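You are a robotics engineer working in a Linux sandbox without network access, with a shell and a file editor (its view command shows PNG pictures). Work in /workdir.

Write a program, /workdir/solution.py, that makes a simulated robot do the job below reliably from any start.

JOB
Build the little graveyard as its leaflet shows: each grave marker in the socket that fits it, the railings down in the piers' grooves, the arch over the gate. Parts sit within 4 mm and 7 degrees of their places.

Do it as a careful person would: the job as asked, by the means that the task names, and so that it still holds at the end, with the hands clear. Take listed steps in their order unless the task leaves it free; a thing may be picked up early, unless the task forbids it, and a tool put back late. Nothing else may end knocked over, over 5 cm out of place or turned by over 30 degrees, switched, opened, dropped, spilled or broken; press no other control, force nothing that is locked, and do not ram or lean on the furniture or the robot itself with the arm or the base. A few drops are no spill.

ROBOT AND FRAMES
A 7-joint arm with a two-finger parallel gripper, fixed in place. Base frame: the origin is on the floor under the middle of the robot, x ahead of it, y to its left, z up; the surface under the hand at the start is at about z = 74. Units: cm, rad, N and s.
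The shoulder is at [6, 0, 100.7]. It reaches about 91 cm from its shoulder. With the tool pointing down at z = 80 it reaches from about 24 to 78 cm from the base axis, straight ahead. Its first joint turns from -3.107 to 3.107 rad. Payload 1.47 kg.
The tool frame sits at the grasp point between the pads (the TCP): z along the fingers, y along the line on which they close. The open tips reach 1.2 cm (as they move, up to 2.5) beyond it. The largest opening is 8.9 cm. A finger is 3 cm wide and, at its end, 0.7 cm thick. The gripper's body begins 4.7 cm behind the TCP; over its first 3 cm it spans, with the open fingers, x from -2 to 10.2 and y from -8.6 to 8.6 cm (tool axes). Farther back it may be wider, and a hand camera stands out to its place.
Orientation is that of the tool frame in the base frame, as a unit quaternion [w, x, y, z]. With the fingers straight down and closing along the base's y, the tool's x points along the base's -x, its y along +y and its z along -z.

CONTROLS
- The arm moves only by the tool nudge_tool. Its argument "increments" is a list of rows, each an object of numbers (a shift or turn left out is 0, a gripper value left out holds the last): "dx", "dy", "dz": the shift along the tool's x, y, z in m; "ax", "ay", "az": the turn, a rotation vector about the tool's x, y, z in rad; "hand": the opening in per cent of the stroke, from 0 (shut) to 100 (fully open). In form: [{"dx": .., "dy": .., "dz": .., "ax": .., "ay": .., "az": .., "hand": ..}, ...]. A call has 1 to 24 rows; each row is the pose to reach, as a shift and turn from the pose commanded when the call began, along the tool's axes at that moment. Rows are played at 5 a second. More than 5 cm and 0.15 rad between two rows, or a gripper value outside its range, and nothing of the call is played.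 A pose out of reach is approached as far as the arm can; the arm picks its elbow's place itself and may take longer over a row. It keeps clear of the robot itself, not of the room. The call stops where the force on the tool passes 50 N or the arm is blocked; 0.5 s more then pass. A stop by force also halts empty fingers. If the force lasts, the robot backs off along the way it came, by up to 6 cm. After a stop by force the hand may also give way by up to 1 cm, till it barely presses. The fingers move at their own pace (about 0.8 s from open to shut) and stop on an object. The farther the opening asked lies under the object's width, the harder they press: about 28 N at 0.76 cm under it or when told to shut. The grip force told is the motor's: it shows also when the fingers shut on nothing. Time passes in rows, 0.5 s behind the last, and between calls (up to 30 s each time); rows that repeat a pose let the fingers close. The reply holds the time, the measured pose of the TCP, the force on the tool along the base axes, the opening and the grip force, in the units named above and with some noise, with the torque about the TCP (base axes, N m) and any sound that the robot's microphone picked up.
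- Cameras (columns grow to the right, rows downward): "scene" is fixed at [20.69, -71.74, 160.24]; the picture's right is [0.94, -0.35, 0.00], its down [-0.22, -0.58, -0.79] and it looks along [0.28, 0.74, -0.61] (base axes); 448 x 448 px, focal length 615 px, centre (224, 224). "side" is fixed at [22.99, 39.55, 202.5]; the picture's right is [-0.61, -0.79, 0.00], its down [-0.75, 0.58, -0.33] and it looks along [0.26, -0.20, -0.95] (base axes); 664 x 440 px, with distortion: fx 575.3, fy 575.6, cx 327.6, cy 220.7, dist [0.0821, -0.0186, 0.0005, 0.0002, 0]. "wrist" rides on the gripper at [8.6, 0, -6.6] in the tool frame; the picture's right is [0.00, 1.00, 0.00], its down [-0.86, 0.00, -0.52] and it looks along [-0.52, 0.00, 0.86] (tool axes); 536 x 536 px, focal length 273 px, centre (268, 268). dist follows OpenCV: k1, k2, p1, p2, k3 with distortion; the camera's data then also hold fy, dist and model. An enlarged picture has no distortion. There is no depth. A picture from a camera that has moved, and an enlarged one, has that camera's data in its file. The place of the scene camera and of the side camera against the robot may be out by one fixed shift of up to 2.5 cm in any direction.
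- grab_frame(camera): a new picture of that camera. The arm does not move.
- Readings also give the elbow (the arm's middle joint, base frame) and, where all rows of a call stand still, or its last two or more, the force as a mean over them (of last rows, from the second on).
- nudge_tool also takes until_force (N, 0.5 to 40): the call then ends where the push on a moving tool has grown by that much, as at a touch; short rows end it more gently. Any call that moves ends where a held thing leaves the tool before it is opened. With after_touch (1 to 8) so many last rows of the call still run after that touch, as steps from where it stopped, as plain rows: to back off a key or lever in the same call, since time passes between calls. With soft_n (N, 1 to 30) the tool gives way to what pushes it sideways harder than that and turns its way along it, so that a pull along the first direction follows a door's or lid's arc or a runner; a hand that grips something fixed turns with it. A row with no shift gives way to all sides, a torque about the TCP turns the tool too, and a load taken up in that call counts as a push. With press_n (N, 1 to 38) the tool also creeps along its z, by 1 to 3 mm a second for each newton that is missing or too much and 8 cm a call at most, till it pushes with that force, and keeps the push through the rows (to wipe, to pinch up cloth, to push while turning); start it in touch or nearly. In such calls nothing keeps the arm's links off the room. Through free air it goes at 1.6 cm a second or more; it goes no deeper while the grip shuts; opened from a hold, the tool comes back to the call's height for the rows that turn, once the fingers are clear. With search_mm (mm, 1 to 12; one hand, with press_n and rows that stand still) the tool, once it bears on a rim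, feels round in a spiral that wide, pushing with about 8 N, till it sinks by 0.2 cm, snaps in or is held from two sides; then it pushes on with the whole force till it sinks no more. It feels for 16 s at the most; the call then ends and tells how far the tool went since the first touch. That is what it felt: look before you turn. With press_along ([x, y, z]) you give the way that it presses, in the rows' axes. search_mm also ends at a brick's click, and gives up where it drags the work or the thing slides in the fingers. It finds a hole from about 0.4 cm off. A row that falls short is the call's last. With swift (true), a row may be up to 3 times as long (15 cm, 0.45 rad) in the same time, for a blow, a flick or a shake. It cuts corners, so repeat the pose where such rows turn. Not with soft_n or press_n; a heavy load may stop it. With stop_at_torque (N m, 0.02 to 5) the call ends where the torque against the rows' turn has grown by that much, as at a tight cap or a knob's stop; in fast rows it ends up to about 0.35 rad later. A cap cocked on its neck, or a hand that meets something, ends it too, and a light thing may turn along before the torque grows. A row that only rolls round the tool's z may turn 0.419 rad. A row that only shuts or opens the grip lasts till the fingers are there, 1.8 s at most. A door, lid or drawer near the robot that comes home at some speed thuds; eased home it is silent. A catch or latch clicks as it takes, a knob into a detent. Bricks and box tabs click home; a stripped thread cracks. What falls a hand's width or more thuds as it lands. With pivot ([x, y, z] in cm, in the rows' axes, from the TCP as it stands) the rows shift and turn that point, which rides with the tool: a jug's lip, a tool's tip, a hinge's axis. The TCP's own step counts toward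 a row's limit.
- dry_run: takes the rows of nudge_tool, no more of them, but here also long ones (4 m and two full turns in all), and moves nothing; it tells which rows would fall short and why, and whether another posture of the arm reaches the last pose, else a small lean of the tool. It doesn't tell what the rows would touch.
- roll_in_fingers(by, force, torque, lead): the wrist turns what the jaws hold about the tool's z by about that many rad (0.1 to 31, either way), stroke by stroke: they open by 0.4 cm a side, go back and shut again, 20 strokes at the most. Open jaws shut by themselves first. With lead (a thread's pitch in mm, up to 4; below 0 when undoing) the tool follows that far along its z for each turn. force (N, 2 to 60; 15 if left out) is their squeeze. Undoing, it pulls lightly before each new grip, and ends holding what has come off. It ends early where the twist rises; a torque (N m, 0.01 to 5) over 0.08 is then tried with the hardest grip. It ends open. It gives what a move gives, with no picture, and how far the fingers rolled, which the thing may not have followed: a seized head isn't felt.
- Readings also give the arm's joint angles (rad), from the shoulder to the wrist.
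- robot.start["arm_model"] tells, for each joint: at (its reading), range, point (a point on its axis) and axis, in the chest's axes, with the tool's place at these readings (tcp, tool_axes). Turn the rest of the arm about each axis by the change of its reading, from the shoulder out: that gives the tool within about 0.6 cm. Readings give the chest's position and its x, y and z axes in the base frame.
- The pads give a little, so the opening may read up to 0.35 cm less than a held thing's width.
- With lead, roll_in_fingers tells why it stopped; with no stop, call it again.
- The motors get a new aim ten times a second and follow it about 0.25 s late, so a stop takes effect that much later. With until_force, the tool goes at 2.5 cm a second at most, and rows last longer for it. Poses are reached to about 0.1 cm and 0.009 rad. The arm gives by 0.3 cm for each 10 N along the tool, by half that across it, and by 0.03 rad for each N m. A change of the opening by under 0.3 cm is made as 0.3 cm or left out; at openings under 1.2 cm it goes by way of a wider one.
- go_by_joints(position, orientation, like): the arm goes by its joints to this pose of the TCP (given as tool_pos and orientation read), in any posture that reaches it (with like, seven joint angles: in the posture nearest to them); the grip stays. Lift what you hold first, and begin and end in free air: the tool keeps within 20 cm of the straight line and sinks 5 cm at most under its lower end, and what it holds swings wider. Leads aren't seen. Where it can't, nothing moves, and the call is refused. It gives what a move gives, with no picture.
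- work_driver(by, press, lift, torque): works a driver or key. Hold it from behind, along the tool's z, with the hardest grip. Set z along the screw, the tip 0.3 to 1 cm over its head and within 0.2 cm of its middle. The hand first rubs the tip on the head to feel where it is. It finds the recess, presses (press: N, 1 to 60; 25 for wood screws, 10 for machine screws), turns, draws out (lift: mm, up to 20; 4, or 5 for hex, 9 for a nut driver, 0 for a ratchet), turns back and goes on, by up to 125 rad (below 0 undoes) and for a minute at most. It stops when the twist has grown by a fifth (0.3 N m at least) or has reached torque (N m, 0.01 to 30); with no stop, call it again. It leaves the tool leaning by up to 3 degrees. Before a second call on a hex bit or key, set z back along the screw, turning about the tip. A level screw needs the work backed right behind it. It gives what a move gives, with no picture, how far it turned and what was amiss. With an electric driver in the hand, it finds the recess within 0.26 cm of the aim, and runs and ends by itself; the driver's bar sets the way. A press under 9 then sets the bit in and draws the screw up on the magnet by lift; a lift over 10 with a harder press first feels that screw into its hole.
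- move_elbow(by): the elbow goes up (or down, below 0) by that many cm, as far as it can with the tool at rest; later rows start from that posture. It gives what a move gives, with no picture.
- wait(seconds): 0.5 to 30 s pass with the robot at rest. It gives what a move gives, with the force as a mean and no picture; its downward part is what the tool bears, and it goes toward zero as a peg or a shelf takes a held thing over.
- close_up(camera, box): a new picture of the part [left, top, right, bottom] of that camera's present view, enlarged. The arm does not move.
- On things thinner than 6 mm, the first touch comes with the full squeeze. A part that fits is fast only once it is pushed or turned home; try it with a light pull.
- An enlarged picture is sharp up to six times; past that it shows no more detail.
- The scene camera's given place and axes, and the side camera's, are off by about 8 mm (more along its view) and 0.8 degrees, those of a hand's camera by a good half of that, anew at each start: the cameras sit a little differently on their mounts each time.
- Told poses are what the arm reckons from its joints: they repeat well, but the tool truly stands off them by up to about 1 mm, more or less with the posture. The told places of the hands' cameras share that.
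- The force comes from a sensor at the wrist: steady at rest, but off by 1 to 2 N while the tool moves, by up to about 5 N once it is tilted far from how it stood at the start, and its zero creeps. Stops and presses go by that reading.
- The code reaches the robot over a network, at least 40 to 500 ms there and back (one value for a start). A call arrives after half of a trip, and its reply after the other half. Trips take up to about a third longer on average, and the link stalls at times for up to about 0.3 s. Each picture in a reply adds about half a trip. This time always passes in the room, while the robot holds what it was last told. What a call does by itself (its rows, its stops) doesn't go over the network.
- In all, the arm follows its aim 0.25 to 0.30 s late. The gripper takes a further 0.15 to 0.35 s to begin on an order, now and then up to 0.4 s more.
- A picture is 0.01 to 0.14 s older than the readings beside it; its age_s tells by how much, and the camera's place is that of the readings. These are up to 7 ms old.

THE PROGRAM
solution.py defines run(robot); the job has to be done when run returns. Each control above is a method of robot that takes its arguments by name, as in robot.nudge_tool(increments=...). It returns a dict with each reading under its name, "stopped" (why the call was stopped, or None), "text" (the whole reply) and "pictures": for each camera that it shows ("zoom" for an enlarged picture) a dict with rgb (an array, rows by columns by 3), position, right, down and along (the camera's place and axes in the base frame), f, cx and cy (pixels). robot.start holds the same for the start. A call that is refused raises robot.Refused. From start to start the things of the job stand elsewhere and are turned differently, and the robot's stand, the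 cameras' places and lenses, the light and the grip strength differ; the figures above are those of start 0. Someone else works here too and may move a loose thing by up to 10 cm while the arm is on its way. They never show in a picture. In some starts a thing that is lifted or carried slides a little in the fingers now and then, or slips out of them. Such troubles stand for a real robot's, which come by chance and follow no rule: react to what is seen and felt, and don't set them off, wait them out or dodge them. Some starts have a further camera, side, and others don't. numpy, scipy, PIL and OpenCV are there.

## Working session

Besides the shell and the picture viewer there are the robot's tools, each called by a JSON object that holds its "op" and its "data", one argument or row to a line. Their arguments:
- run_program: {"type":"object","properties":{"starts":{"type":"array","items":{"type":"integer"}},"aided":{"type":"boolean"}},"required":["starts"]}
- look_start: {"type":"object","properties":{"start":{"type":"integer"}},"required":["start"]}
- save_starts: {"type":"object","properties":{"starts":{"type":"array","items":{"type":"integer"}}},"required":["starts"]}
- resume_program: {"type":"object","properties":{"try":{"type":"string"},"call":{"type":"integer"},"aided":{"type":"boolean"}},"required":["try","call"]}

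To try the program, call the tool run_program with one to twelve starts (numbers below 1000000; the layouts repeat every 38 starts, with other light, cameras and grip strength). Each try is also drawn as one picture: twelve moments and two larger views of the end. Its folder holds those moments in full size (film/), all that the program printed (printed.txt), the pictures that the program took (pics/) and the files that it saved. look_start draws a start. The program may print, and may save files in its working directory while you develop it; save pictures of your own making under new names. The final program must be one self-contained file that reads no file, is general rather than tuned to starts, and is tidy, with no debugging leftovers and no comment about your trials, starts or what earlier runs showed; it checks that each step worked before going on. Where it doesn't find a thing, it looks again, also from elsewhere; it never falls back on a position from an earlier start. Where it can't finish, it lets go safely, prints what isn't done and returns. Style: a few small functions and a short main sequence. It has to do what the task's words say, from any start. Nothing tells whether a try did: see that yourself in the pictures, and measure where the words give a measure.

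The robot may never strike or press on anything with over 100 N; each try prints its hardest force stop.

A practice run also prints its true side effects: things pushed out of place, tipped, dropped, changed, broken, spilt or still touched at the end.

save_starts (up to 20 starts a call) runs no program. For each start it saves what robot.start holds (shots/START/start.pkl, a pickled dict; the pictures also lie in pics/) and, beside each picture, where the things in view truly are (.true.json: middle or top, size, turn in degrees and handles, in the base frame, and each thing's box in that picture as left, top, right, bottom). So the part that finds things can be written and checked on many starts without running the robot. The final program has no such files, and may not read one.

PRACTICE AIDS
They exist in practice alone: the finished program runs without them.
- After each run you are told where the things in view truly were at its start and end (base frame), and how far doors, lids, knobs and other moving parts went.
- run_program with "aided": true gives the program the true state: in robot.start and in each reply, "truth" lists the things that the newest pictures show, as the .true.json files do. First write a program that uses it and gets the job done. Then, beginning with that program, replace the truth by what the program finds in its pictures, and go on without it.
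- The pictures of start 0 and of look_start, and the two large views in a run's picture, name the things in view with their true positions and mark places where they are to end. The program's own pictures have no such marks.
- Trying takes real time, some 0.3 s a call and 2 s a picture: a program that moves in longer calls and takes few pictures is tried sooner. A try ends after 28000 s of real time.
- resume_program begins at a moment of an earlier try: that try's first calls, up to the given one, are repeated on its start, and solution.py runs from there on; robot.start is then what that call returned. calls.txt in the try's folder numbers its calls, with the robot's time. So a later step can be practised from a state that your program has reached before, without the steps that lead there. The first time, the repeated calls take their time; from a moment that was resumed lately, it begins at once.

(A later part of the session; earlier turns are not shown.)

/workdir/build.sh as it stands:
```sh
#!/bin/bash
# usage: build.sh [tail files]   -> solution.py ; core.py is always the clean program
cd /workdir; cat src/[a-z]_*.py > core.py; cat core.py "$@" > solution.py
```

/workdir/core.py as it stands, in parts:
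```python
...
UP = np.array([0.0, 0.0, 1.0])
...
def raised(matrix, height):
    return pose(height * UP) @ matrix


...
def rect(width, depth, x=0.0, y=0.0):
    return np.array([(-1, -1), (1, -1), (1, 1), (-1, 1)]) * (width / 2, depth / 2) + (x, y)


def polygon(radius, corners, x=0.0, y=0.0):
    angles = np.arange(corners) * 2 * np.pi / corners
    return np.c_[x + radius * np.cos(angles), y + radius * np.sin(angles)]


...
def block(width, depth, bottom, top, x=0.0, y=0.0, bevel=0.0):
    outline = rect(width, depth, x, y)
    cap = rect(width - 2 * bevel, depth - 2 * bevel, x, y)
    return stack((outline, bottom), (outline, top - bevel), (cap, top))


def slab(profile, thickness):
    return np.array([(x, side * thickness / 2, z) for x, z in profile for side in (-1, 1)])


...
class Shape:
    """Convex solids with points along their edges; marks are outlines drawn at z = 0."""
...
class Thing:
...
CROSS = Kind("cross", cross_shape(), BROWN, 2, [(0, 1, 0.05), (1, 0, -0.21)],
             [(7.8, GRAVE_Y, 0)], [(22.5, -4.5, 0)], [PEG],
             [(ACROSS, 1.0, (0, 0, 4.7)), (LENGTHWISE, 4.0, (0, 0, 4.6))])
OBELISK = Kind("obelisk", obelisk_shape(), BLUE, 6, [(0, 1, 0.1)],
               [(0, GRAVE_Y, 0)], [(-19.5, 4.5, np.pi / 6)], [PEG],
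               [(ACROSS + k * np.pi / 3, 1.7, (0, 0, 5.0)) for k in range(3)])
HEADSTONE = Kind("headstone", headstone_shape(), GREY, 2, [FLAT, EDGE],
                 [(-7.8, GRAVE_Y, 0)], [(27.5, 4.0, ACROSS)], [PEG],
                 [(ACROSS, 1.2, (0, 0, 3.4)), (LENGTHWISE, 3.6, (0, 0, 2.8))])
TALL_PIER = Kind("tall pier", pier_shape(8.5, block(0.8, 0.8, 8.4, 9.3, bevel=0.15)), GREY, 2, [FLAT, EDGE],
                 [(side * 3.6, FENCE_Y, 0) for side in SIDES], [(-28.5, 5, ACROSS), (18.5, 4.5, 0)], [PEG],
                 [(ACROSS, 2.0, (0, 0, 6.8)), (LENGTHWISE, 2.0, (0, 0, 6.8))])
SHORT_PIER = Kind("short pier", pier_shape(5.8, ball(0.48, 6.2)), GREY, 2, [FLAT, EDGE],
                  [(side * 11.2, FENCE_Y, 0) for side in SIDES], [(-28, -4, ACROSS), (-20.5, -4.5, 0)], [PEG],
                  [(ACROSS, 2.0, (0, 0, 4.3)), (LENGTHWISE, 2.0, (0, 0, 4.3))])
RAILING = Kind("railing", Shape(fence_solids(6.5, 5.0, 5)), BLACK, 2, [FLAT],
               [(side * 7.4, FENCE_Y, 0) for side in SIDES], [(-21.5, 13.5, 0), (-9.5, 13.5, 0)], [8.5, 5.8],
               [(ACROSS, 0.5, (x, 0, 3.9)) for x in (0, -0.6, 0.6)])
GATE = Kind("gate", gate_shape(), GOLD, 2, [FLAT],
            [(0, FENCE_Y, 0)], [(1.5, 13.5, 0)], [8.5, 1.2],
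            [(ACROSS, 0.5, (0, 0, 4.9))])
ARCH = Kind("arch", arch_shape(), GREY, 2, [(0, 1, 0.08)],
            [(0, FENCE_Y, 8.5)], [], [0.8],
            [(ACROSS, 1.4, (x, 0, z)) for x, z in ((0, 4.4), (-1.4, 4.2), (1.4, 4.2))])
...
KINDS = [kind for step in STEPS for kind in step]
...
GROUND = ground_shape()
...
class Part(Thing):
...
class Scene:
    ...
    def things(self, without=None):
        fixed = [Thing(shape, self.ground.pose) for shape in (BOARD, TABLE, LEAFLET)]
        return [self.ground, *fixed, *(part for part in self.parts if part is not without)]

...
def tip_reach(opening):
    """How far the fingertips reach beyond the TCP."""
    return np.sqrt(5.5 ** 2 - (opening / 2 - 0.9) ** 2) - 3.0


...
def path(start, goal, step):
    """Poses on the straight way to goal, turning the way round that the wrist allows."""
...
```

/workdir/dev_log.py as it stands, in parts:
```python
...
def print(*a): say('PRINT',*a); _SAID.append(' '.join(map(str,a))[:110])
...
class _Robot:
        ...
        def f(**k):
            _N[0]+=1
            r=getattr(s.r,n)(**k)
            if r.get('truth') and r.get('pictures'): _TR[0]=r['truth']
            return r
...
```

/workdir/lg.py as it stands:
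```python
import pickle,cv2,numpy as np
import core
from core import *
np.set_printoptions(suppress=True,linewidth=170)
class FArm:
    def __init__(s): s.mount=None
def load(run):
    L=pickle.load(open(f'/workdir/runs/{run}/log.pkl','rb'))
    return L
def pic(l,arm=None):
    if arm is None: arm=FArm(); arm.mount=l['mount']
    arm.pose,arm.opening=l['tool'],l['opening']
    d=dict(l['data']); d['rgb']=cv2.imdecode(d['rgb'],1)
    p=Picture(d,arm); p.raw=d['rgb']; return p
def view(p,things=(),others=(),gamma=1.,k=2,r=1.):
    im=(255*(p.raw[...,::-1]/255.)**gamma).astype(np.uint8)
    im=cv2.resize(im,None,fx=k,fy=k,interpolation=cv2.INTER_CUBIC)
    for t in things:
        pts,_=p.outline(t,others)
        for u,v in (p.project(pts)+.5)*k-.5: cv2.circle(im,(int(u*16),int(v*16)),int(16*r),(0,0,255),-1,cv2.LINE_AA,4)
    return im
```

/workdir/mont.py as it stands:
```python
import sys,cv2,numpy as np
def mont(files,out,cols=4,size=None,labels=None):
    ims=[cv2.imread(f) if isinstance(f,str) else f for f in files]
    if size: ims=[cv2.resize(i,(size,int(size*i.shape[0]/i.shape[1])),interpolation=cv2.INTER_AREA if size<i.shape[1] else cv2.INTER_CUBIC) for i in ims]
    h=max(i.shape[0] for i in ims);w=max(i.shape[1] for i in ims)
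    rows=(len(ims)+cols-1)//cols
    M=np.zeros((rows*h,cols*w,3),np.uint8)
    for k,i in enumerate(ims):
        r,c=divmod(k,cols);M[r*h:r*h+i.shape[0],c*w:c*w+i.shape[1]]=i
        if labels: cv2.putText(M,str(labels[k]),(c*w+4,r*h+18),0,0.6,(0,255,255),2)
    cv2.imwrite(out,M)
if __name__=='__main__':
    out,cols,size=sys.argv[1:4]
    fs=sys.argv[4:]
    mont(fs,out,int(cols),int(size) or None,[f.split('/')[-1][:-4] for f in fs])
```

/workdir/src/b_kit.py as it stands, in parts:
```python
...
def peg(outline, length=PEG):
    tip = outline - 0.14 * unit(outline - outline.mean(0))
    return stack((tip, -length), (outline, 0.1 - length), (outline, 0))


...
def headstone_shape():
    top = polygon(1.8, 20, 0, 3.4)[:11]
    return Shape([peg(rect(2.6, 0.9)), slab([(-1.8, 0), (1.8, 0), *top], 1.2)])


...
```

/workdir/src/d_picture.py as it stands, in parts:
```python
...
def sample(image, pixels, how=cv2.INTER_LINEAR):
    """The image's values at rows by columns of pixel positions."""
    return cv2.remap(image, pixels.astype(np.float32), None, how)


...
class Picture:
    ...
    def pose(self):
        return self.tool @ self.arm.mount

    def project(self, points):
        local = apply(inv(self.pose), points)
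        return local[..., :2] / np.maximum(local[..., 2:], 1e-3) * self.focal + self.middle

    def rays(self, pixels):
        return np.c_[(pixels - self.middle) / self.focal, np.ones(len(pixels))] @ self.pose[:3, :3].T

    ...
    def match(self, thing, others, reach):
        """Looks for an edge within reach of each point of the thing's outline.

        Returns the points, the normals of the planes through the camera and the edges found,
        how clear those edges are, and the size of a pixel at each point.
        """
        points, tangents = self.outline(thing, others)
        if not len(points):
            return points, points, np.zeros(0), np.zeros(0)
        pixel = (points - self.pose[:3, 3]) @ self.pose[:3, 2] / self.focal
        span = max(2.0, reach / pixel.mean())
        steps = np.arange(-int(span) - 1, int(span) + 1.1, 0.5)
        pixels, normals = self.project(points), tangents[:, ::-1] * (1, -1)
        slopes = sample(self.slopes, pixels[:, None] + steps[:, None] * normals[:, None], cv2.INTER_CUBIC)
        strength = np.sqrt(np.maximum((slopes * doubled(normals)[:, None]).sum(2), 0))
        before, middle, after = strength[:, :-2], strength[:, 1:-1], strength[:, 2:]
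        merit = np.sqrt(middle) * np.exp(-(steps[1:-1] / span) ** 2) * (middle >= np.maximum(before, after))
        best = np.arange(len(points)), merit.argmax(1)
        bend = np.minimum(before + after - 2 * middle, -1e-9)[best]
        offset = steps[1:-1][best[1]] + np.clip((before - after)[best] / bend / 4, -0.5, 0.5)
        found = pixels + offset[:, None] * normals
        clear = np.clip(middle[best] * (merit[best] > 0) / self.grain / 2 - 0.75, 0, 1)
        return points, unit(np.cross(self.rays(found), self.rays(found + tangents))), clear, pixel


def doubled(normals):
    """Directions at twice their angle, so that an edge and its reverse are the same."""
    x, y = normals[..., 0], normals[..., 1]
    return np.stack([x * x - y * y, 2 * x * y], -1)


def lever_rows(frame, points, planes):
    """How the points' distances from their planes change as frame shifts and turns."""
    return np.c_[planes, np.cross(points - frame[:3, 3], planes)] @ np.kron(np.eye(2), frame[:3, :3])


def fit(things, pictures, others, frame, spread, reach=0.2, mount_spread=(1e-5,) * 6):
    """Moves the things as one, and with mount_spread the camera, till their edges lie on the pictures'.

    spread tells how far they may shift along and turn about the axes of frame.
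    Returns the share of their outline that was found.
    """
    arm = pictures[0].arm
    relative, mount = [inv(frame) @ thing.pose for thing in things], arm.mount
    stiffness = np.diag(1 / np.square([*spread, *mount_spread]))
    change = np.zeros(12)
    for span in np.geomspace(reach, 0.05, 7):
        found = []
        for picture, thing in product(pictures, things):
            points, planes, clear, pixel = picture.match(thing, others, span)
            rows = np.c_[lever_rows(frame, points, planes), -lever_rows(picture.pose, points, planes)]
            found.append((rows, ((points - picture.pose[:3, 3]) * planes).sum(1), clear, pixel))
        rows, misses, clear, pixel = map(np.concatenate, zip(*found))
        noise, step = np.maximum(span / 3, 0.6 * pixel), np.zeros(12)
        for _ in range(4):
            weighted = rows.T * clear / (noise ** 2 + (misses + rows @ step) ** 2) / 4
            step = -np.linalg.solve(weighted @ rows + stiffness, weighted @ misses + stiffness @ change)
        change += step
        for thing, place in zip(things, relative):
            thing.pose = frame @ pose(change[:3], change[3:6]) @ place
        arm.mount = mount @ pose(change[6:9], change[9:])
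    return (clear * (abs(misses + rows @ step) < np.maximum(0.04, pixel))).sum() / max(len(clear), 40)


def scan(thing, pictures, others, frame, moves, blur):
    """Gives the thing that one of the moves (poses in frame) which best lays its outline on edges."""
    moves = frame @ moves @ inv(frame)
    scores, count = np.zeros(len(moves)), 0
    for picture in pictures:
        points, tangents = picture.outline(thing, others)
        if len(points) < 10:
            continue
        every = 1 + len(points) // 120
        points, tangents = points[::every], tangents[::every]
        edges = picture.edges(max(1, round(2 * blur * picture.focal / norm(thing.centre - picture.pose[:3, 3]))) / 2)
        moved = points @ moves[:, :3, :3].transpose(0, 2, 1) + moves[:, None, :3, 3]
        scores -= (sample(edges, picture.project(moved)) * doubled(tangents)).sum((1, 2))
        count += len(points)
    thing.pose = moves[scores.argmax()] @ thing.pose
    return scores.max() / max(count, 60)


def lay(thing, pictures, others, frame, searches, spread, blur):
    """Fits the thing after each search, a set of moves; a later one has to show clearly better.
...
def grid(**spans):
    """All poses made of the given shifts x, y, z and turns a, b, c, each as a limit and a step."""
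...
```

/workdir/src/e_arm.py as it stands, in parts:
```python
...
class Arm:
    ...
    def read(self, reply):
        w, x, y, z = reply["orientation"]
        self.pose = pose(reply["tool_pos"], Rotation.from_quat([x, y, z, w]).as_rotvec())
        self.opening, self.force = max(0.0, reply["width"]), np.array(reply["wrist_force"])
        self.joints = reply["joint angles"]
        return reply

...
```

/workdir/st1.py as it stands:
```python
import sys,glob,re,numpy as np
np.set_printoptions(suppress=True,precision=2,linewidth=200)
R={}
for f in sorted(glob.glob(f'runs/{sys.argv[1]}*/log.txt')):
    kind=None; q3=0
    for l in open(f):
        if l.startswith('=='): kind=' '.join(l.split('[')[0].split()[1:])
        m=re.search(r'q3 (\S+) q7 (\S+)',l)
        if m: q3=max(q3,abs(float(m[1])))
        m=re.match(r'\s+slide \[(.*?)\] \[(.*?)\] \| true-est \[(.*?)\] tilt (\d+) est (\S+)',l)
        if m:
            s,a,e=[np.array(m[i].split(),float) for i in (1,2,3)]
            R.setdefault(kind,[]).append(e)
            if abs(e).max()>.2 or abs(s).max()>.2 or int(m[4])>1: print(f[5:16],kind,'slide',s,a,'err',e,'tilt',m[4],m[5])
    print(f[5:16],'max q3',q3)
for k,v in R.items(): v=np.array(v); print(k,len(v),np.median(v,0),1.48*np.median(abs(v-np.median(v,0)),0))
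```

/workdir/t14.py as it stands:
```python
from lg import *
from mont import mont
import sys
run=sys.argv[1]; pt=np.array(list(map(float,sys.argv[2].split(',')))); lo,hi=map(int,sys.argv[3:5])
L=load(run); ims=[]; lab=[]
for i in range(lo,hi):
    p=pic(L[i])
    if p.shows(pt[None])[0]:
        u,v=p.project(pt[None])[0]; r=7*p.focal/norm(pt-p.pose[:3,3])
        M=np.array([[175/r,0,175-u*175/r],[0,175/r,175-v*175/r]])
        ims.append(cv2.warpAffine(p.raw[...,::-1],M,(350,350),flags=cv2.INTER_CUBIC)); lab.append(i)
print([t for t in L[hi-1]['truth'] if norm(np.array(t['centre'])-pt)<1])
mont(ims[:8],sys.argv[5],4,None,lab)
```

```bash
cd /workdir && python t14.py 014_start6 63.8,-1.5,79.6 45 66 v/a.png; python t14.py 014_start14 61.3,15.6,76.3 65 86 v/b.png; python mont.py v/c.png 1 0 v/a.png v/b.png; grep -n "move_elbow" runs/014_start*/calls.txt | head -5; python st1.py 014 | tail -50
```

```text
[{'name': 'tall gate pier', 'centre': [63.8, -1.5, 79.6], 'size': [2.0, 2.0, 10.9], 'yaw': -92.0, 'tilt': 46, 'foot_top_z': [75.1, 84.2]}]
[{'name': 'fence railing', 'centre': [61.3, 15.6, 76.3], 'size': [6.5, 0.5, 5.0], 'yaw': -93.0, 'tilt': 89, 'foot_top_z': [76.0, 76.6]}]
runs/014_start11/calls.txt:26:26 54.7 s move_elbow
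runs/014_start11/calls.txt:36:36 74.6 s move_elbow
runs/014_start11/calls.txt:40:40 82.0 s move_elbow
runs/014_start11/calls.txt:44:44 108.6 s move_elbow
runs/014_start11/calls.txt:85:85 208.6 s move_elbow
014_start11 cross slide [-0.3  -0.02  0.02] [ 0.1  1.2 -0.2] err [0.06 0.13 0.15] tilt 0 0.9
014_start11 gate slide [-0.   -0.    0.01] [-0.  -0.1  0.1] err [-0.03  0.09 -0.24] tilt 0 0.5
014_start11 max q3 0.77
014_start13 max q3 0.52
014_start14 short pier slide [-0.13  0.01  0.33] [0.1 0.8 0. ] err [ 0.1  -0.11  0.1 ] tilt 0 0.8
014_start14 railing slide [ 0. -0.  0.] [ 0.1 -0.   0. ] err [-0.03  0.   -0.21] tilt 0 0.1
014_start14 max q3 1.02
014_start15 headstone slide [-0.36  0.01  0.57] [-0.2  2.1 -0.9] err [-0.01  0.26  0.24] tilt 0 2.1
014_start15 headstone slide [-0.11  0.    0.27] [-0.1  2.2 -0.3] err [0.03 0.23 0.24] tilt 2 1.9
014_start15 short pier slide [-0.26  0.03  0.46] [-0.   1.   0.1] err [0.01 0.2  0.21] tilt 0 1.0
014_start15 gate slide [ 0.01  0.   -0.  ] [ 0.  -0.  -0.1] err [-0.09  0.01 -0.25] tilt 0 0.2
014_start15 max q3 0.71
014_start16 obelisk slide [-0.06 -0.01  0.34] [ 0.   0.1 -0. ] err [0.07 0.05 0.07] tilt 0 0.5
014_start16 headstone slide [-0.34 -0.01  1.06] [ 0.1 -0.2  0.1] err [ 0.02 -0.3   0.37] tilt 3 0.1
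014_start16 headstone slide [ 0.31 -0.02  0.21] [-0.1 -1.2  0.4] err [-0.03  0.02  0.23] tilt 2 1.3
014_start16 max q3 0.82
014_start17 max q3 0.63
014_start6/ cross slide [-0.06 -0.06  0.57] [-0.2  0.1 -0.2] err [0.01 0.   0.07] tilt 0 0.2
014_start6/ max q3 0.72
014_start7/ headstone slide [-0.66 -0.01  0.93] [ 0.1  2.2 -0.3] err [-0.02 -0.06  0.57] tilt 3 2.2
014_start7/ headstone slide [ 0.05 -0.   -0.01] [ 0.1 -0.3 -0.2] err [-0.07 -0.13  0.6 ] tilt 1 0.2
014_start7/ gate slide [-0.41 -0.02  0.59] [ 0.3 -2.   0.7] err [0.02 0.57 0.09] tilt 0 1.9
014_start7/ gate slide [ 0.04 -0.01 -0.03] [ 0.  -0.1  0.3] err [0.09 0.56 0.03] tilt 2 0.3
014_start7/ gate slide [-0.07 -0.06 -0.02] [-0.2 -0.3  0.2] err [ 0.09 -0.   -0.21] tilt 0 0.1
014_start7/ gate slide [-0.01  0.    0.01] [ 0.1 -0.1  0.1] err [ 0.01 -0.02 -0.26] tilt 0 0.1
014_start7/ max q3 0.55
cross 16 [0.05 0.   0.1 ] [0.03 0.11 0.08]
obelisk 16 [0.04 0.   0.02] [0.06 0.06 0.07]
headstone 16 [0.03 0.   0.07] [0.02 0.1  0.16]
tall pier 34 [ 0.    0.   -0.01] [0.04 0.05 0.05]
short pier 29 [-0.01  0.    0.02] [0.06 0.04 0.06]
railing 39 [ 0.    0.04 -0.13] [0.09 0.06 0.06]
gate 14 [ 0.01 -0.01 -0.15] [0.11 0.07 0.1 ]
arch 12 [ 0.03 -0.01 -0.04] [0.04 0.05 0.09]
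```

View /workdir/v/c.png

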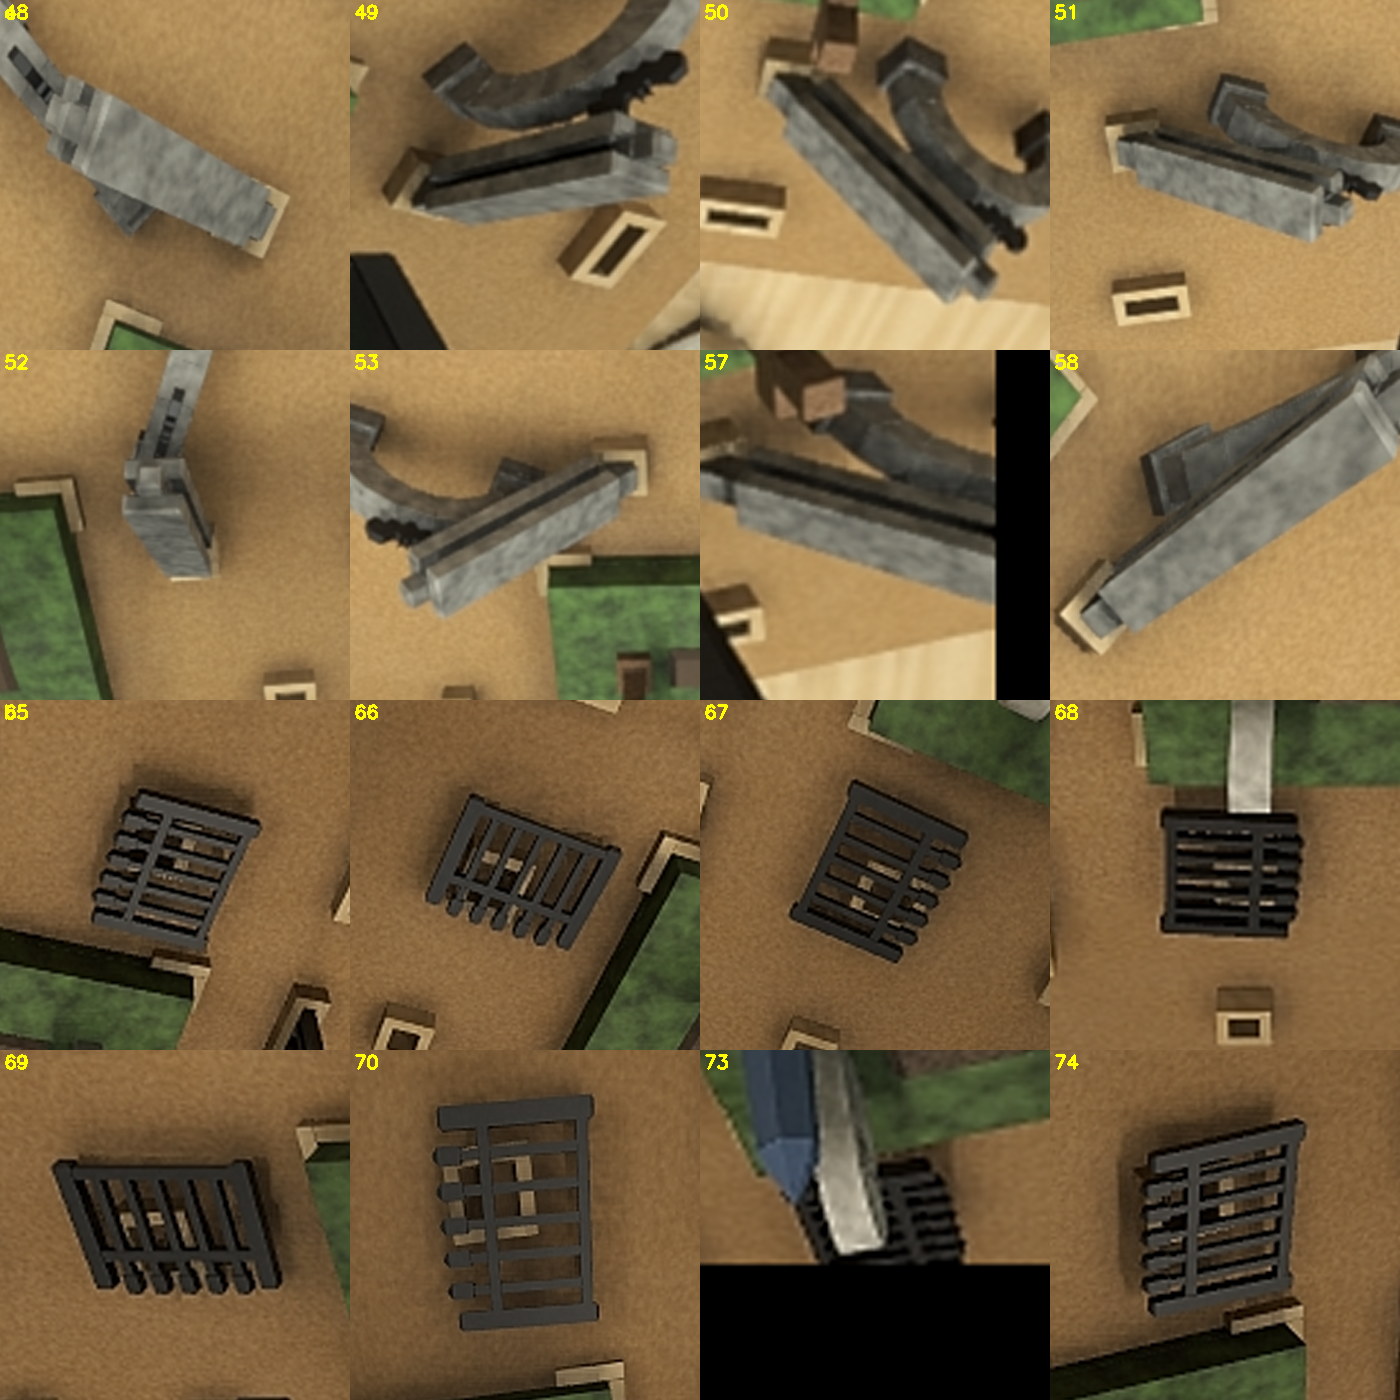

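```bash
cd /workdir && for s in 7 15 16; do grep -B2 "slide \[" runs/014_start$s/log.txt | grep -B2 -E "slide \[ ?-?0\.[2-9]|slide \[.* 0\.[2-9][0-9]* *\] \[" | cut -c1-200; done
```

```text
   fit p29 sight headstone share 0.67 d [-0.02 -0.03  0.02] [ 0.   0.2 -0.2] at [ 65.05 -10.2   89.7 ] | true-est [-0.04 -0.01 -0.5 ] tilt 3 est 0.3 yaw -1
   fit p29 sight headstone share 0.93 d [ 0.03 -0.01 -0.01] [ 0.1 -0.1 -0.3] at [ 65.03 -10.21  88.63] | true-est [-0.02 -0.06  0.57] tilt 3 est 2.2 yaw -1
   slide [-0.66 -0.01  0.93] [ 0.1  2.2 -0.3] | true-est [-0.02 -0.06  0.57] tilt 3 est 2.2 yaw -1
--
   fit p78 sight gate share 0.68 d [ 0.03 -0.02  0.02] [-0.   0.5 -0.5] at [ 55.59 -17.94  89.3 ] | true-est [ 0.01 -0.03 -0.46] tilt 0 est 0.6 yaw -0
   fit p78 sight gate share 0.79 d [ 0.05 -0.02 -0.03] [0.2 0.3 0.7] at [ 55.56 -18.66  88.76] | true-est [0.02 0.57 0.09] tilt 0 est 1.9 yaw 1
   slide [-0.41 -0.02  0.59] [ 0.3 -2.   0.7] | true-est [0.02 0.57 0.09] tilt 0 est 1.9 yaw 1
   fit p40 sight headstone share 0.60 d [ 0.01  0.03 -0.  ] [0.1 0.1 0.2] at [60.01 24.89 89.64] | true-est [-0.01  0.01 -0.34] tilt 0 est 0.2 yaw 1
   fit p40 sight headstone share 0.80 d [ 0.02  0.01 -0.02] [-0.2 -0.2 -0.9] at [60.01 24.71 89.06] | true-est [-0.01  0.26  0.24] tilt 0 est 2.1 yaw -1
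   slide [-0.36  0.01  0.57] [-0.2  2.1 -0.9] | true-est [-0.01  0.26  0.24] tilt 0 est 2.1 yaw -1
--
   fit p41 sight headstone share 0.67 d [0.07 0.02 0.04] [ 0.   0.6 -0.2] at [59.99 24.94 78.99] | true-est [0.02 0.17 0.01] tilt 2 est 0.3 yaw -1
   fit p41 sight headstone share 0.92 d [ 0.02  0.01 -0.03] [-0.1 -0.1 -0.3] at [59.98 24.93 78.76] | true-est [0.03 0.23 0.24] tilt 2 est 1.9 yaw -1
   slide [-0.11  0.    0.27] [-0.1  2.2 -0.3] | true-est [0.03 0.23 0.24] tilt 2 est 1.9 yaw -1
--
   fit p71 sight short pier share 0.73 d [0.03 0.03 0.03] [-0.1  0.3 -0. ] at [50.6   5.95 89.69] | true-est [ 0.   -0.04 -0.22] tilt 0 est 0.3 yaw -0
   fit p71 sight short pier share 0.82 d [ 0.07  0.03 -0.08] [-0.  -0.1  0.1] at [50.59  5.75 89.26] | true-est [0.01 0.2  0.21] tilt 0 est 1.0 yaw 0
   slide [-0.26  0.03  0.46] [-0.   1.   0.1] | true-est [0.01 0.2  0.21] tilt 0 est 1.0 yaw 0
   fit p24 sight obelisk share 0.75 d [ 0.03 -0.02  0.12] [0.  0.3 0. ] at [59.91 -3.07 89.45] | true-est [ 0.06  0.15 -0.15] tilt 0 est 0.6 yaw -0
   fit p24 sight obelisk share 0.83 d [ 0.   -0.01 -0.02] [ 0.   0.1 -0. ] at [59.9  -2.96 89.23] | true-est [0.07 0.05 0.07] tilt 0 est 0.5 yaw -0
   slide [-0.06 -0.01  0.34] [ 0.   0.1 -0. ] | true-est [0.07 0.05 0.07] tilt 0 est 0.5 yaw -0
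--
   fit p29 sight headstone share 0.62 d [-0.03 -0.01  0.01] [ 0.3  0.  -0.2] at [59.89  4.78 89.57] | true-est [ 0.02  0.02 -0.67] tilt 3 est 0.4 yaw -0
   fit p29 sight headstone share 0.83 d [ 0.02 -0.01 -0.02] [ 0.1 -0.2  0.1] at [59.88  5.11 88.53] | true-est [ 0.02 -0.3   0.37] tilt 3 est 0.1 yaw -0
   slide [-0.34 -0.01  1.06] [ 0.1 -0.2  0.1] | true-est [ 0.02 -0.3   0.37] tilt 3 est 0.1 yaw -0
--
   fit p30 sight headstone share 0.53 d [ 0.04 -0.04  0.02] [-0.2  0.1  0.6] at [59.94  4.75 78.96] | true-est [-0.04 -0.15  0.04] tilt 2 est 0.2 yaw 0
   fit p30 sight headstone share 0.99 d [ 0.03 -0.02 -0.03] [-0.1 -0.1  0.4] at [59.93  4.62 78.77] | true-est [-0.03  0.02  0.23] tilt 2 est 1.3 yaw 0
   slide [ 0.31 -0.02  0.21] [-0.1 -1.2  0.4] | true-est [-0.03  0.02  0.23] tilt 2 est 1.3 yaw 0
```

```bash
cd /workdir && cat > t13.py <<'E'
from lg import *
from mont import mont
import sys
K={k.name:k for k in KINDS}
ims=[]
for a in sys.argv[1:]:
    run,i=a.split(':'); L=load(run); l=L[int(i)]
    who,name,before,after,r,others=[f for f in l['fits'] if f[1]!='site'][-1]
    print(who,name,r,l['data']['f'])
    ims.append(view(pic(l),[Thing(K[name].shape,after)],k=1.3,gamma=.7))
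mont(ims,'v/a.png',2,700)
E
python t13.py 014_start7:29 014_start7:78 014_start15:40 014_start15:71
```

```text
sight headstone 0.9300560093535923 813.6
sight gate 0.7872063715258644 597.8
sight headstone 0.8041322996407287 774.9
sight short pier 0.8174628636888382 736.0
```

View /workdir/v/a.png

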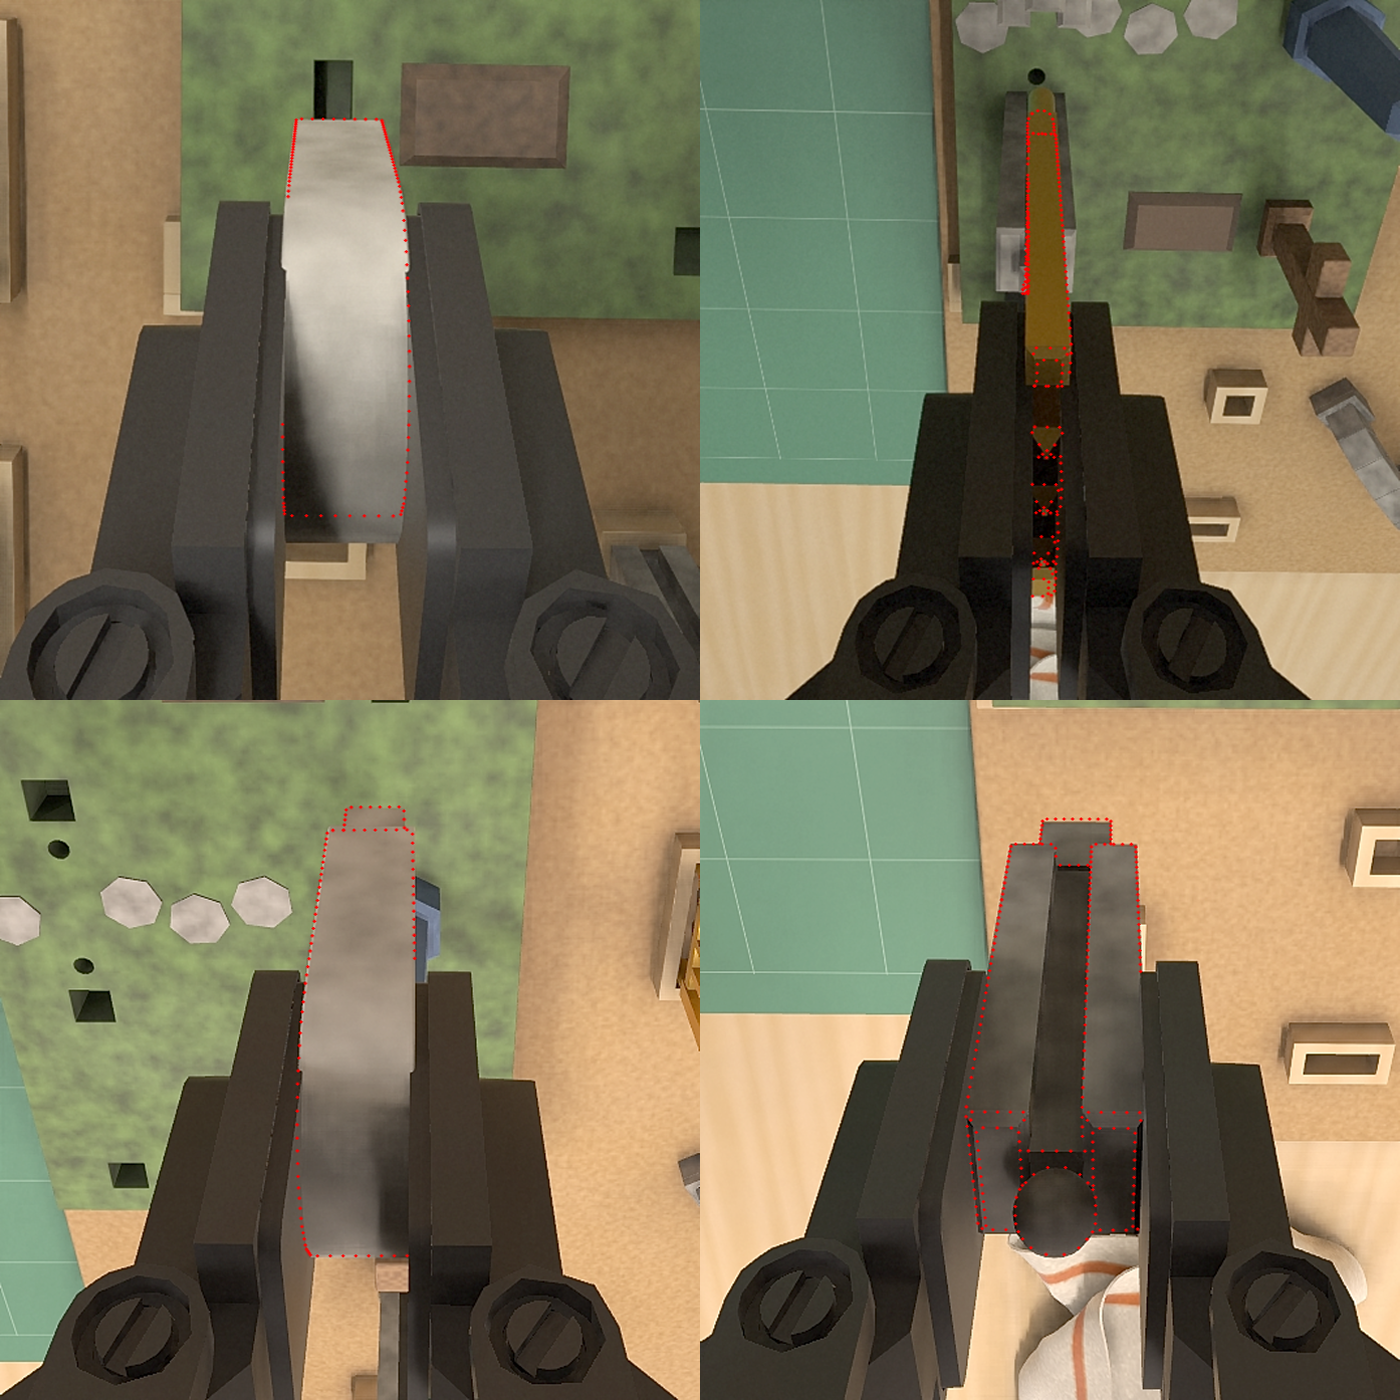

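```bash
cd /workdir && cat > t15.py <<'E'
from lg import *
import glob,sys,os
K={k.name:k for k in KINDS}
N={'grave cross':CROSS,'pointed obelisk':OBELISK,'round headstone':HEADSTONE,'tall gate pier':TALL_PIER,'short corner pier':SHORT_PIER,'fence railing':RAILING,'graveyard gate':GATE,'gate arch':ARCH}
if not os.path.exists('/tmp/sights.pkl'):
    D=[]
    for f in sorted(glob.glob('runs/01[234]_*/log.pkl')):
        run=f.split('/')[1]; L=load(run)
        g=[l['scene'][0] for l in L if 'scene' in l][0]; hold=None
        for i,l in enumerate(L):
            F=[f for f in l.get('fits',[]) if f[0]=='sight']
            if F:
                who,name,before,after,r,others=F[0]
                first='enter' not in l['who'][:3]
                if first: hold=inv(before)@l['tool']
                D.append((run,i,l,g,name,l['tool']@inv(hold),others,first))
    pickle.dump(D,open('/tmp/sights.pkl','wb'))
D=pickle.load(open('/tmp/sights.pkl','rb'))
R={}
for run,i,l,g,name,before,others,first in D:
    k=K[name]; sc=Scene(Thing(GROUND,g),None); sc.parts=[Part(K[n].shape,p,K[n]) for n,p in others]
    part=Part(k.shape,before,k); P=pic(l)
    t=min([t for t in l['truth'] if N.get(t['name']) is k],key=lambda t:norm(np.array(t['centre'])-part.centre))
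    bias=np.array([0,0,{'railing':-.155,'gate':-.155}.get(name,0)])
    e0=np.array(t['centre'])-part.centre-bias
    if norm(e0)<.2 and (i%3 or len(sys.argv)>1): continue
    pads=P.tool@pose((tip_reach(l['opening'])-1)*UP)
    pads=pads@pose(turn=(0,np.arctan2(-pads[2,0],-pads[2,2]),0))
    exec(open('t15v.py').read())
    e=np.array(t['centre'])-part.centre-bias; e=pads[:3,:3].T@e; e0=pads[:3,:3].T@e0
    tilt=np.degrees(np.arccos(np.clip(part.pose[2,2],-1,1)))
    R.setdefault(norm(e0)>=.2,[]).append([*e,tilt-t['tilt'],s])
    if abs(e).max()>.17 or abs(tilt-t['tilt'])>1.5: print(run,i,name,first,'slide',e0.round(2),t['tilt'],'err',e.round(2),round(tilt,1),'share',round(s,2))
for k,v in R.items(): v=np.array(v); print(k,len(v),'rms',np.sqrt((v**2).mean(0)).round(3),'min share',v[:,4].min().round(2))
E
cat > t15v.py <<'E'
s=lay(part,[P],sc.things(),pads,[grid(),raised(grid(z=(0.8,0.04),b=(0.2,0.01)),0.7)],(0.03,0.04,0.1,0.006,0.01,0.01),0.035)
E
time python t15.py
```

```text
012_start2 67 gate False slide [-0.2  -0.03 -0.  ] 0 err [-0.2  -0.04  0.06] 0.5 share 0.82
013_start10 56 railing True slide [ 0.22 -0.03 -0.11] 0 err [ 0.2  -0.03 -0.13] 0.3 share 0.76
013_start10 57 railing False slide [ 0.25  0.03 -0.08] 0 err [ 0.23  0.03 -0.1 ] 0.5 share 0.73
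013_start10 58 railing False slide [ 0.25 -0.01 -0.08] 0 err [ 0.23 -0.01 -0.1 ] 0.6 share 0.78
013_start12 19 cross True slide [-0.08  0.05 -0.19] 1 err [-0.08  0.05 -0.24] 0.2 share 0.81
013_start12 20 cross False slide [-0.08  0.05 -0.21] 1 err [-0.09  0.05 -0.25] 0.1 share 0.9
013_start12 24 obelisk True slide [ 0.   -0.03 -0.24] 1 err [-0.03 -0.04 -0.22] 0.5 share 0.76
013_start12 25 obelisk False slide [ 0.03 -0.07 -0.22] 1 err [-0.02 -0.07 -0.21] 0.4 share 0.77
013_start12 30 headstone False slide [-0.08 -0.02 -0.12] 0 err [-0.07 -0.01 -0.24] 0.1 share 0.94
013_start12 50 short pier False slide [-0.09  0.01 -0.3 ] 1 err [-0.07 -0.   -0.2 ] 0.3 share 0.9
013_start12 54 railing True slide [-0.18  0.04 -0.25] 0 err [-0.16  0.02 -0.2 ] 0.1 share 0.76
013_start12 55 railing False slide [-0.17 -0.01 -0.3 ] 0 err [-0.15 -0.03 -0.24] 0.2 share 0.74
013_start12 56 railing False slide [-0.13 -0.04 -0.25] 0 err [-0.11 -0.05 -0.19] 0.3 share 0.75
013_start12 60 railing True slide [-0.06 -0.03 -0.18] 0 err [-0.04 -0.05 -0.2 ] 0.4 share 0.8
013_start12 61 railing False slide [-0.12  0.01 -0.19] 0 err [-0.09 -0.   -0.21] 0.2 share 0.8
013_start12 66 gate True slide [-0.05 -0.01 -0.17] 0 err [-0.08 -0.01 -0.18] 0.2 share 0.96
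013_start12 67 gate False slide [ 0.01  0.01 -0.22] 1 err [-0.02  0.01 -0.23] 0.3 share 0.95
013_start4 57 railing False slide [-0.15  0.06 -0.15] 0 err [ 0.02  0.03 -0.08] 8.2 share 0.61
013_start5 72 arch True slide [ 0.16 -0.03  0.07] 0 err [ 0.09 -0.03 -0.12] 1.9 share 0.88
013_start6 30 headstone False slide [0.1  0.06 0.94] 2 err [0.07 0.12 0.86] 9.1 share 0.74
013_start7 51 headstone True slide [0.01 0.05 0.68] 2 err [ 0.03  0.02 -0.55] 1.3 share 0.91
013_start7 52 headstone False slide [0.03 0.01 0.69] 0 err [ 0.06 -0.02 -0.47] 3.1 share 0.92
013_start7 53 headstone False slide [0.01 0.05 0.72] 0 err [ 0.04  0.02 -0.41] 2.8 share 0.93
013_start7 54 headstone False slide [0.02 0.01 0.7 ] 0 err [ 0.06 -0.01 -0.47] 3.2 share 0.93
013_start7 55 headstone False slide [-0.04 -0.02  0.66] 0 err [-0.   -0.04 -0.48] 2.9 share 0.93
013_start9 72 arch False slide [-0.14 -0.    0.07] 0 err [-0.07 -0.04  0.15] 2.0 share 0.85
014_start14 20 cross False slide [ 0.18 -0.02 -0.16] 0 err [ 0.17 -0.01 -0.09] 0.1 share 0.94
014_start15 40 headstone True slide [0.03 0.02 0.34] 0 err [ 0.23 -0.03  0.05] 7.8 share 0.71
014_start15 41 headstone False slide [0.01 0.06 0.61] 2 err [ 0.28  0.03 -0.73] 12.5 share 0.75
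014_start16 19 cross True slide [ 0.03 -0.06 -0.21] 0 err [ 0.01 -0.06 -0.22] 0.3 share 0.86
014_start16 56 railing False slide [ 0.22  0.03 -0.09] 0 err [ 0.2   0.06 -0.04] 0.3 share 0.79
014_start16 57 railing False slide [ 0.19  0.06 -0.19] 0 err [ 0.17  0.08 -0.14] 0.2 share 0.74
014_start7 29 headstone True slide [0.01 0.01 0.53] 3 err [ 0.    0.03 -0.59] 0.3 share 0.92
014_start7 30 headstone False slide [0.06 0.07 0.47] 1 err [ 0.07  0.09 -0.57] 2.5 share 0.93
014_start7 78 gate True slide [ 0.01 -0.01  0.33] 0 err [-0.02  0.    0.29] 0.6 share 0.69
014_start7 79 gate False slide [0.04 0.04 0.37] 2 err [0.05 0.09 0.37] 1.7 share 0.69
False 120 rms [0.063 0.05  0.069 0.46  0.851] min share 0.59
True 66 rms [0.115 0.051 0.251 2.295 0.841] min share 0.61
real	0m29.907s
user	0m29.350s
sys	0m0.703s
```

```bash
cd /workdir && cp -r src src_bak1 && python - <<'E'
def sub(f,a,b):
    s=open(f).read(); assert s.count(a)==1,(f,a,s.count(a)); open(f,'w').write(s.replace(a,b))
sub('src/b_kit.py','''    top = polygon(1.8, 20, 0, 3.4)[:11]
    return Shape([peg(rect(2.6, 0.9)), slab([(-1.8, 0), (1.8, 0), *top], 1.2)])
''','''    return Shape([peg(rect(2.6, 0.9)), block(3.6, 1.2, 0, 3.4), slab(polygon(1.8, 24, 0, 3.4)[:13], 1.15)])
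''')
sub('src/d_picture.py','''def lever_rows(''','''def rarity(tangents):
    """Weights that give the few edges across a thing about as much say as the many along it."""
    bins = np.round(np.arctan2(*tangents.T) * 4 / np.pi).astype(int) % 4
    weights = 1 / (15 + np.bincount(bins)[bins])
    return weights / weights.mean()


def lever_rows(''')
sub('src/d_picture.py','''        scores -= (sample(edges, picture.project(moved)) * doubled(tangents)).sum((1, 2))
''','''        scores -= (sample(edges, picture.project(moved)) * doubled(tangents)).sum(2) @ rarity(tangents)
''')
sub('src/d_picture.py','''            return points, points, np.zeros(0), np.zeros(0)''','''            return points, points, *np.zeros((3, 0))''')
sub('src/d_picture.py','''self.rays(found + tangents))), clear, pixel''','''self.rays(found + tangents))), clear, rarity(tangents), pixel''')
sub('src/d_picture.py','''points, planes, clear, pixel = picture.match''','''points, planes, clear, weights, pixel = picture.match''')
sub('src/d_picture.py','''* planes).sum(1), clear, pixel))''','''* planes).sum(1), clear * weights, pixel))''')
E
./build.sh; python t15.py
```

```text
012_start2 67 gate False slide [-0.2  -0.03 -0.  ] 0 err [-0.19 -0.04  0.04] 0.4 share 0.78
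013_start10 56 railing True slide [ 0.22 -0.03 -0.11] 0 err [ 0.21 -0.03 -0.13] 0.4 share 0.69
013_start10 57 railing False slide [ 0.25  0.03 -0.08] 0 err [ 0.24  0.03 -0.1 ] 0.5 share 0.67
013_start10 58 railing False slide [ 0.25 -0.01 -0.08] 0 err [ 0.24 -0.01 -0.11] 0.6 share 0.7
013_start12 19 cross True slide [-0.08  0.05 -0.19] 1 err [-0.08  0.05 -0.24] 0.2 share 0.76
013_start12 20 cross False slide [-0.08  0.05 -0.21] 1 err [-0.08  0.05 -0.26] 0.1 share 0.86
013_start12 24 obelisk True slide [ 0.   -0.03 -0.24] 1 err [-0.02 -0.04 -0.24] 0.5 share 0.69
013_start12 25 obelisk False slide [ 0.03 -0.07 -0.22] 1 err [-0.01 -0.07 -0.22] 0.4 share 0.74
013_start12 30 headstone False slide [-0.08 -0.02 -0.12] 0 err [-0.08 -0.02 -0.24] 0.1 share 0.91
013_start12 50 short pier False slide [-0.09  0.01 -0.3 ] 1 err [-0.06 -0.   -0.21] 0.3 share 0.87
013_start12 54 railing True slide [-0.18  0.04 -0.25] 0 err [-0.16  0.03 -0.2 ] 0.1 share 0.69
013_start12 55 railing False slide [-0.17 -0.01 -0.3 ] 0 err [-0.14 -0.02 -0.25] 0.2 share 0.67
013_start12 56 railing False slide [-0.13 -0.04 -0.25] 0 err [-0.11 -0.05 -0.19] 0.2 share 0.67
013_start12 60 railing True slide [-0.06 -0.03 -0.18] 0 err [-0.04 -0.05 -0.2 ] 0.4 share 0.74
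013_start12 61 railing False slide [-0.12  0.01 -0.19] 0 err [-0.09 -0.   -0.21] 0.2 share 0.75
013_start12 66 gate True slide [-0.05 -0.01 -0.17] 0 err [-0.09 -0.01 -0.18] 0.2 share 0.95
013_start12 67 gate False slide [ 0.01  0.01 -0.22] 1 err [-0.02  0.   -0.23] 0.3 share 0.95
013_start5 72 arch True slide [ 0.16 -0.03  0.07] 0 err [ 0.09 -0.03 -0.11] 1.9 share 0.85
013_start6 30 headstone False slide [0.1  0.06 0.94] 2 err [ 0.16  0.11 -0.27] 6.0 share 0.86
013_start7 53 headstone False slide [0.01 0.05 0.72] 0 err [-0.01  0.06  0.17] 0.4 share 0.98
013_start7 54 headstone False slide [0.02 0.01 0.7 ] 0 err [-0.    0.02  0.17] 0.7 share 0.97
013_start9 72 arch False slide [-0.14 -0.    0.07] 0 err [-0.18 -0.03  0.17] 0.2 share 0.68
014_start14 20 cross False slide [ 0.18 -0.02 -0.16] 0 err [ 0.17 -0.01 -0.08] 0.2 share 0.9
014_start16 19 cross True slide [ 0.03 -0.06 -0.21] 0 err [ 0.01 -0.06 -0.21] 0.2 share 0.78
014_start16 56 railing False slide [ 0.22  0.03 -0.09] 0 err [ 0.2   0.06 -0.05] 0.3 share 0.74
014_start16 57 railing False slide [ 0.19  0.06 -0.19] 0 err [ 0.17  0.08 -0.14] 0.2 share 0.68
014_start7 29 headstone True slide [0.01 0.01 0.53] 3 err [-0.03  0.03 -0.25] 0.8 share 0.84
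014_start7 30 headstone False slide [0.06 0.07 0.47] 1 err [ 0.04  0.08 -0.26] 1.3 share 0.86
False 120 rms [0.065 0.049 0.069 0.397 0.832] min share 0.58
True 66 rms [0.108 0.051 0.138 0.748 0.831] min share 0.49
```

```bash
cd /workdir && cat >> t15v.py <<'E'
if (run,i) in [('013_start6',30),('014_start7',29),('013_start10',56),('013_start5',72)]:
    IM=globals().setdefault('IM',[]); IM.append(view(P,[part],k=1.3,gamma=.6))
    from mont import mont; mont(IM,'v/a.png',2,700)
if s<.6: print('LOW',run,i,name,s)
E
python t15.py 1 | grep LOW
```

```text
LOW 013_start4 57 railing 0.4943614222432791
```

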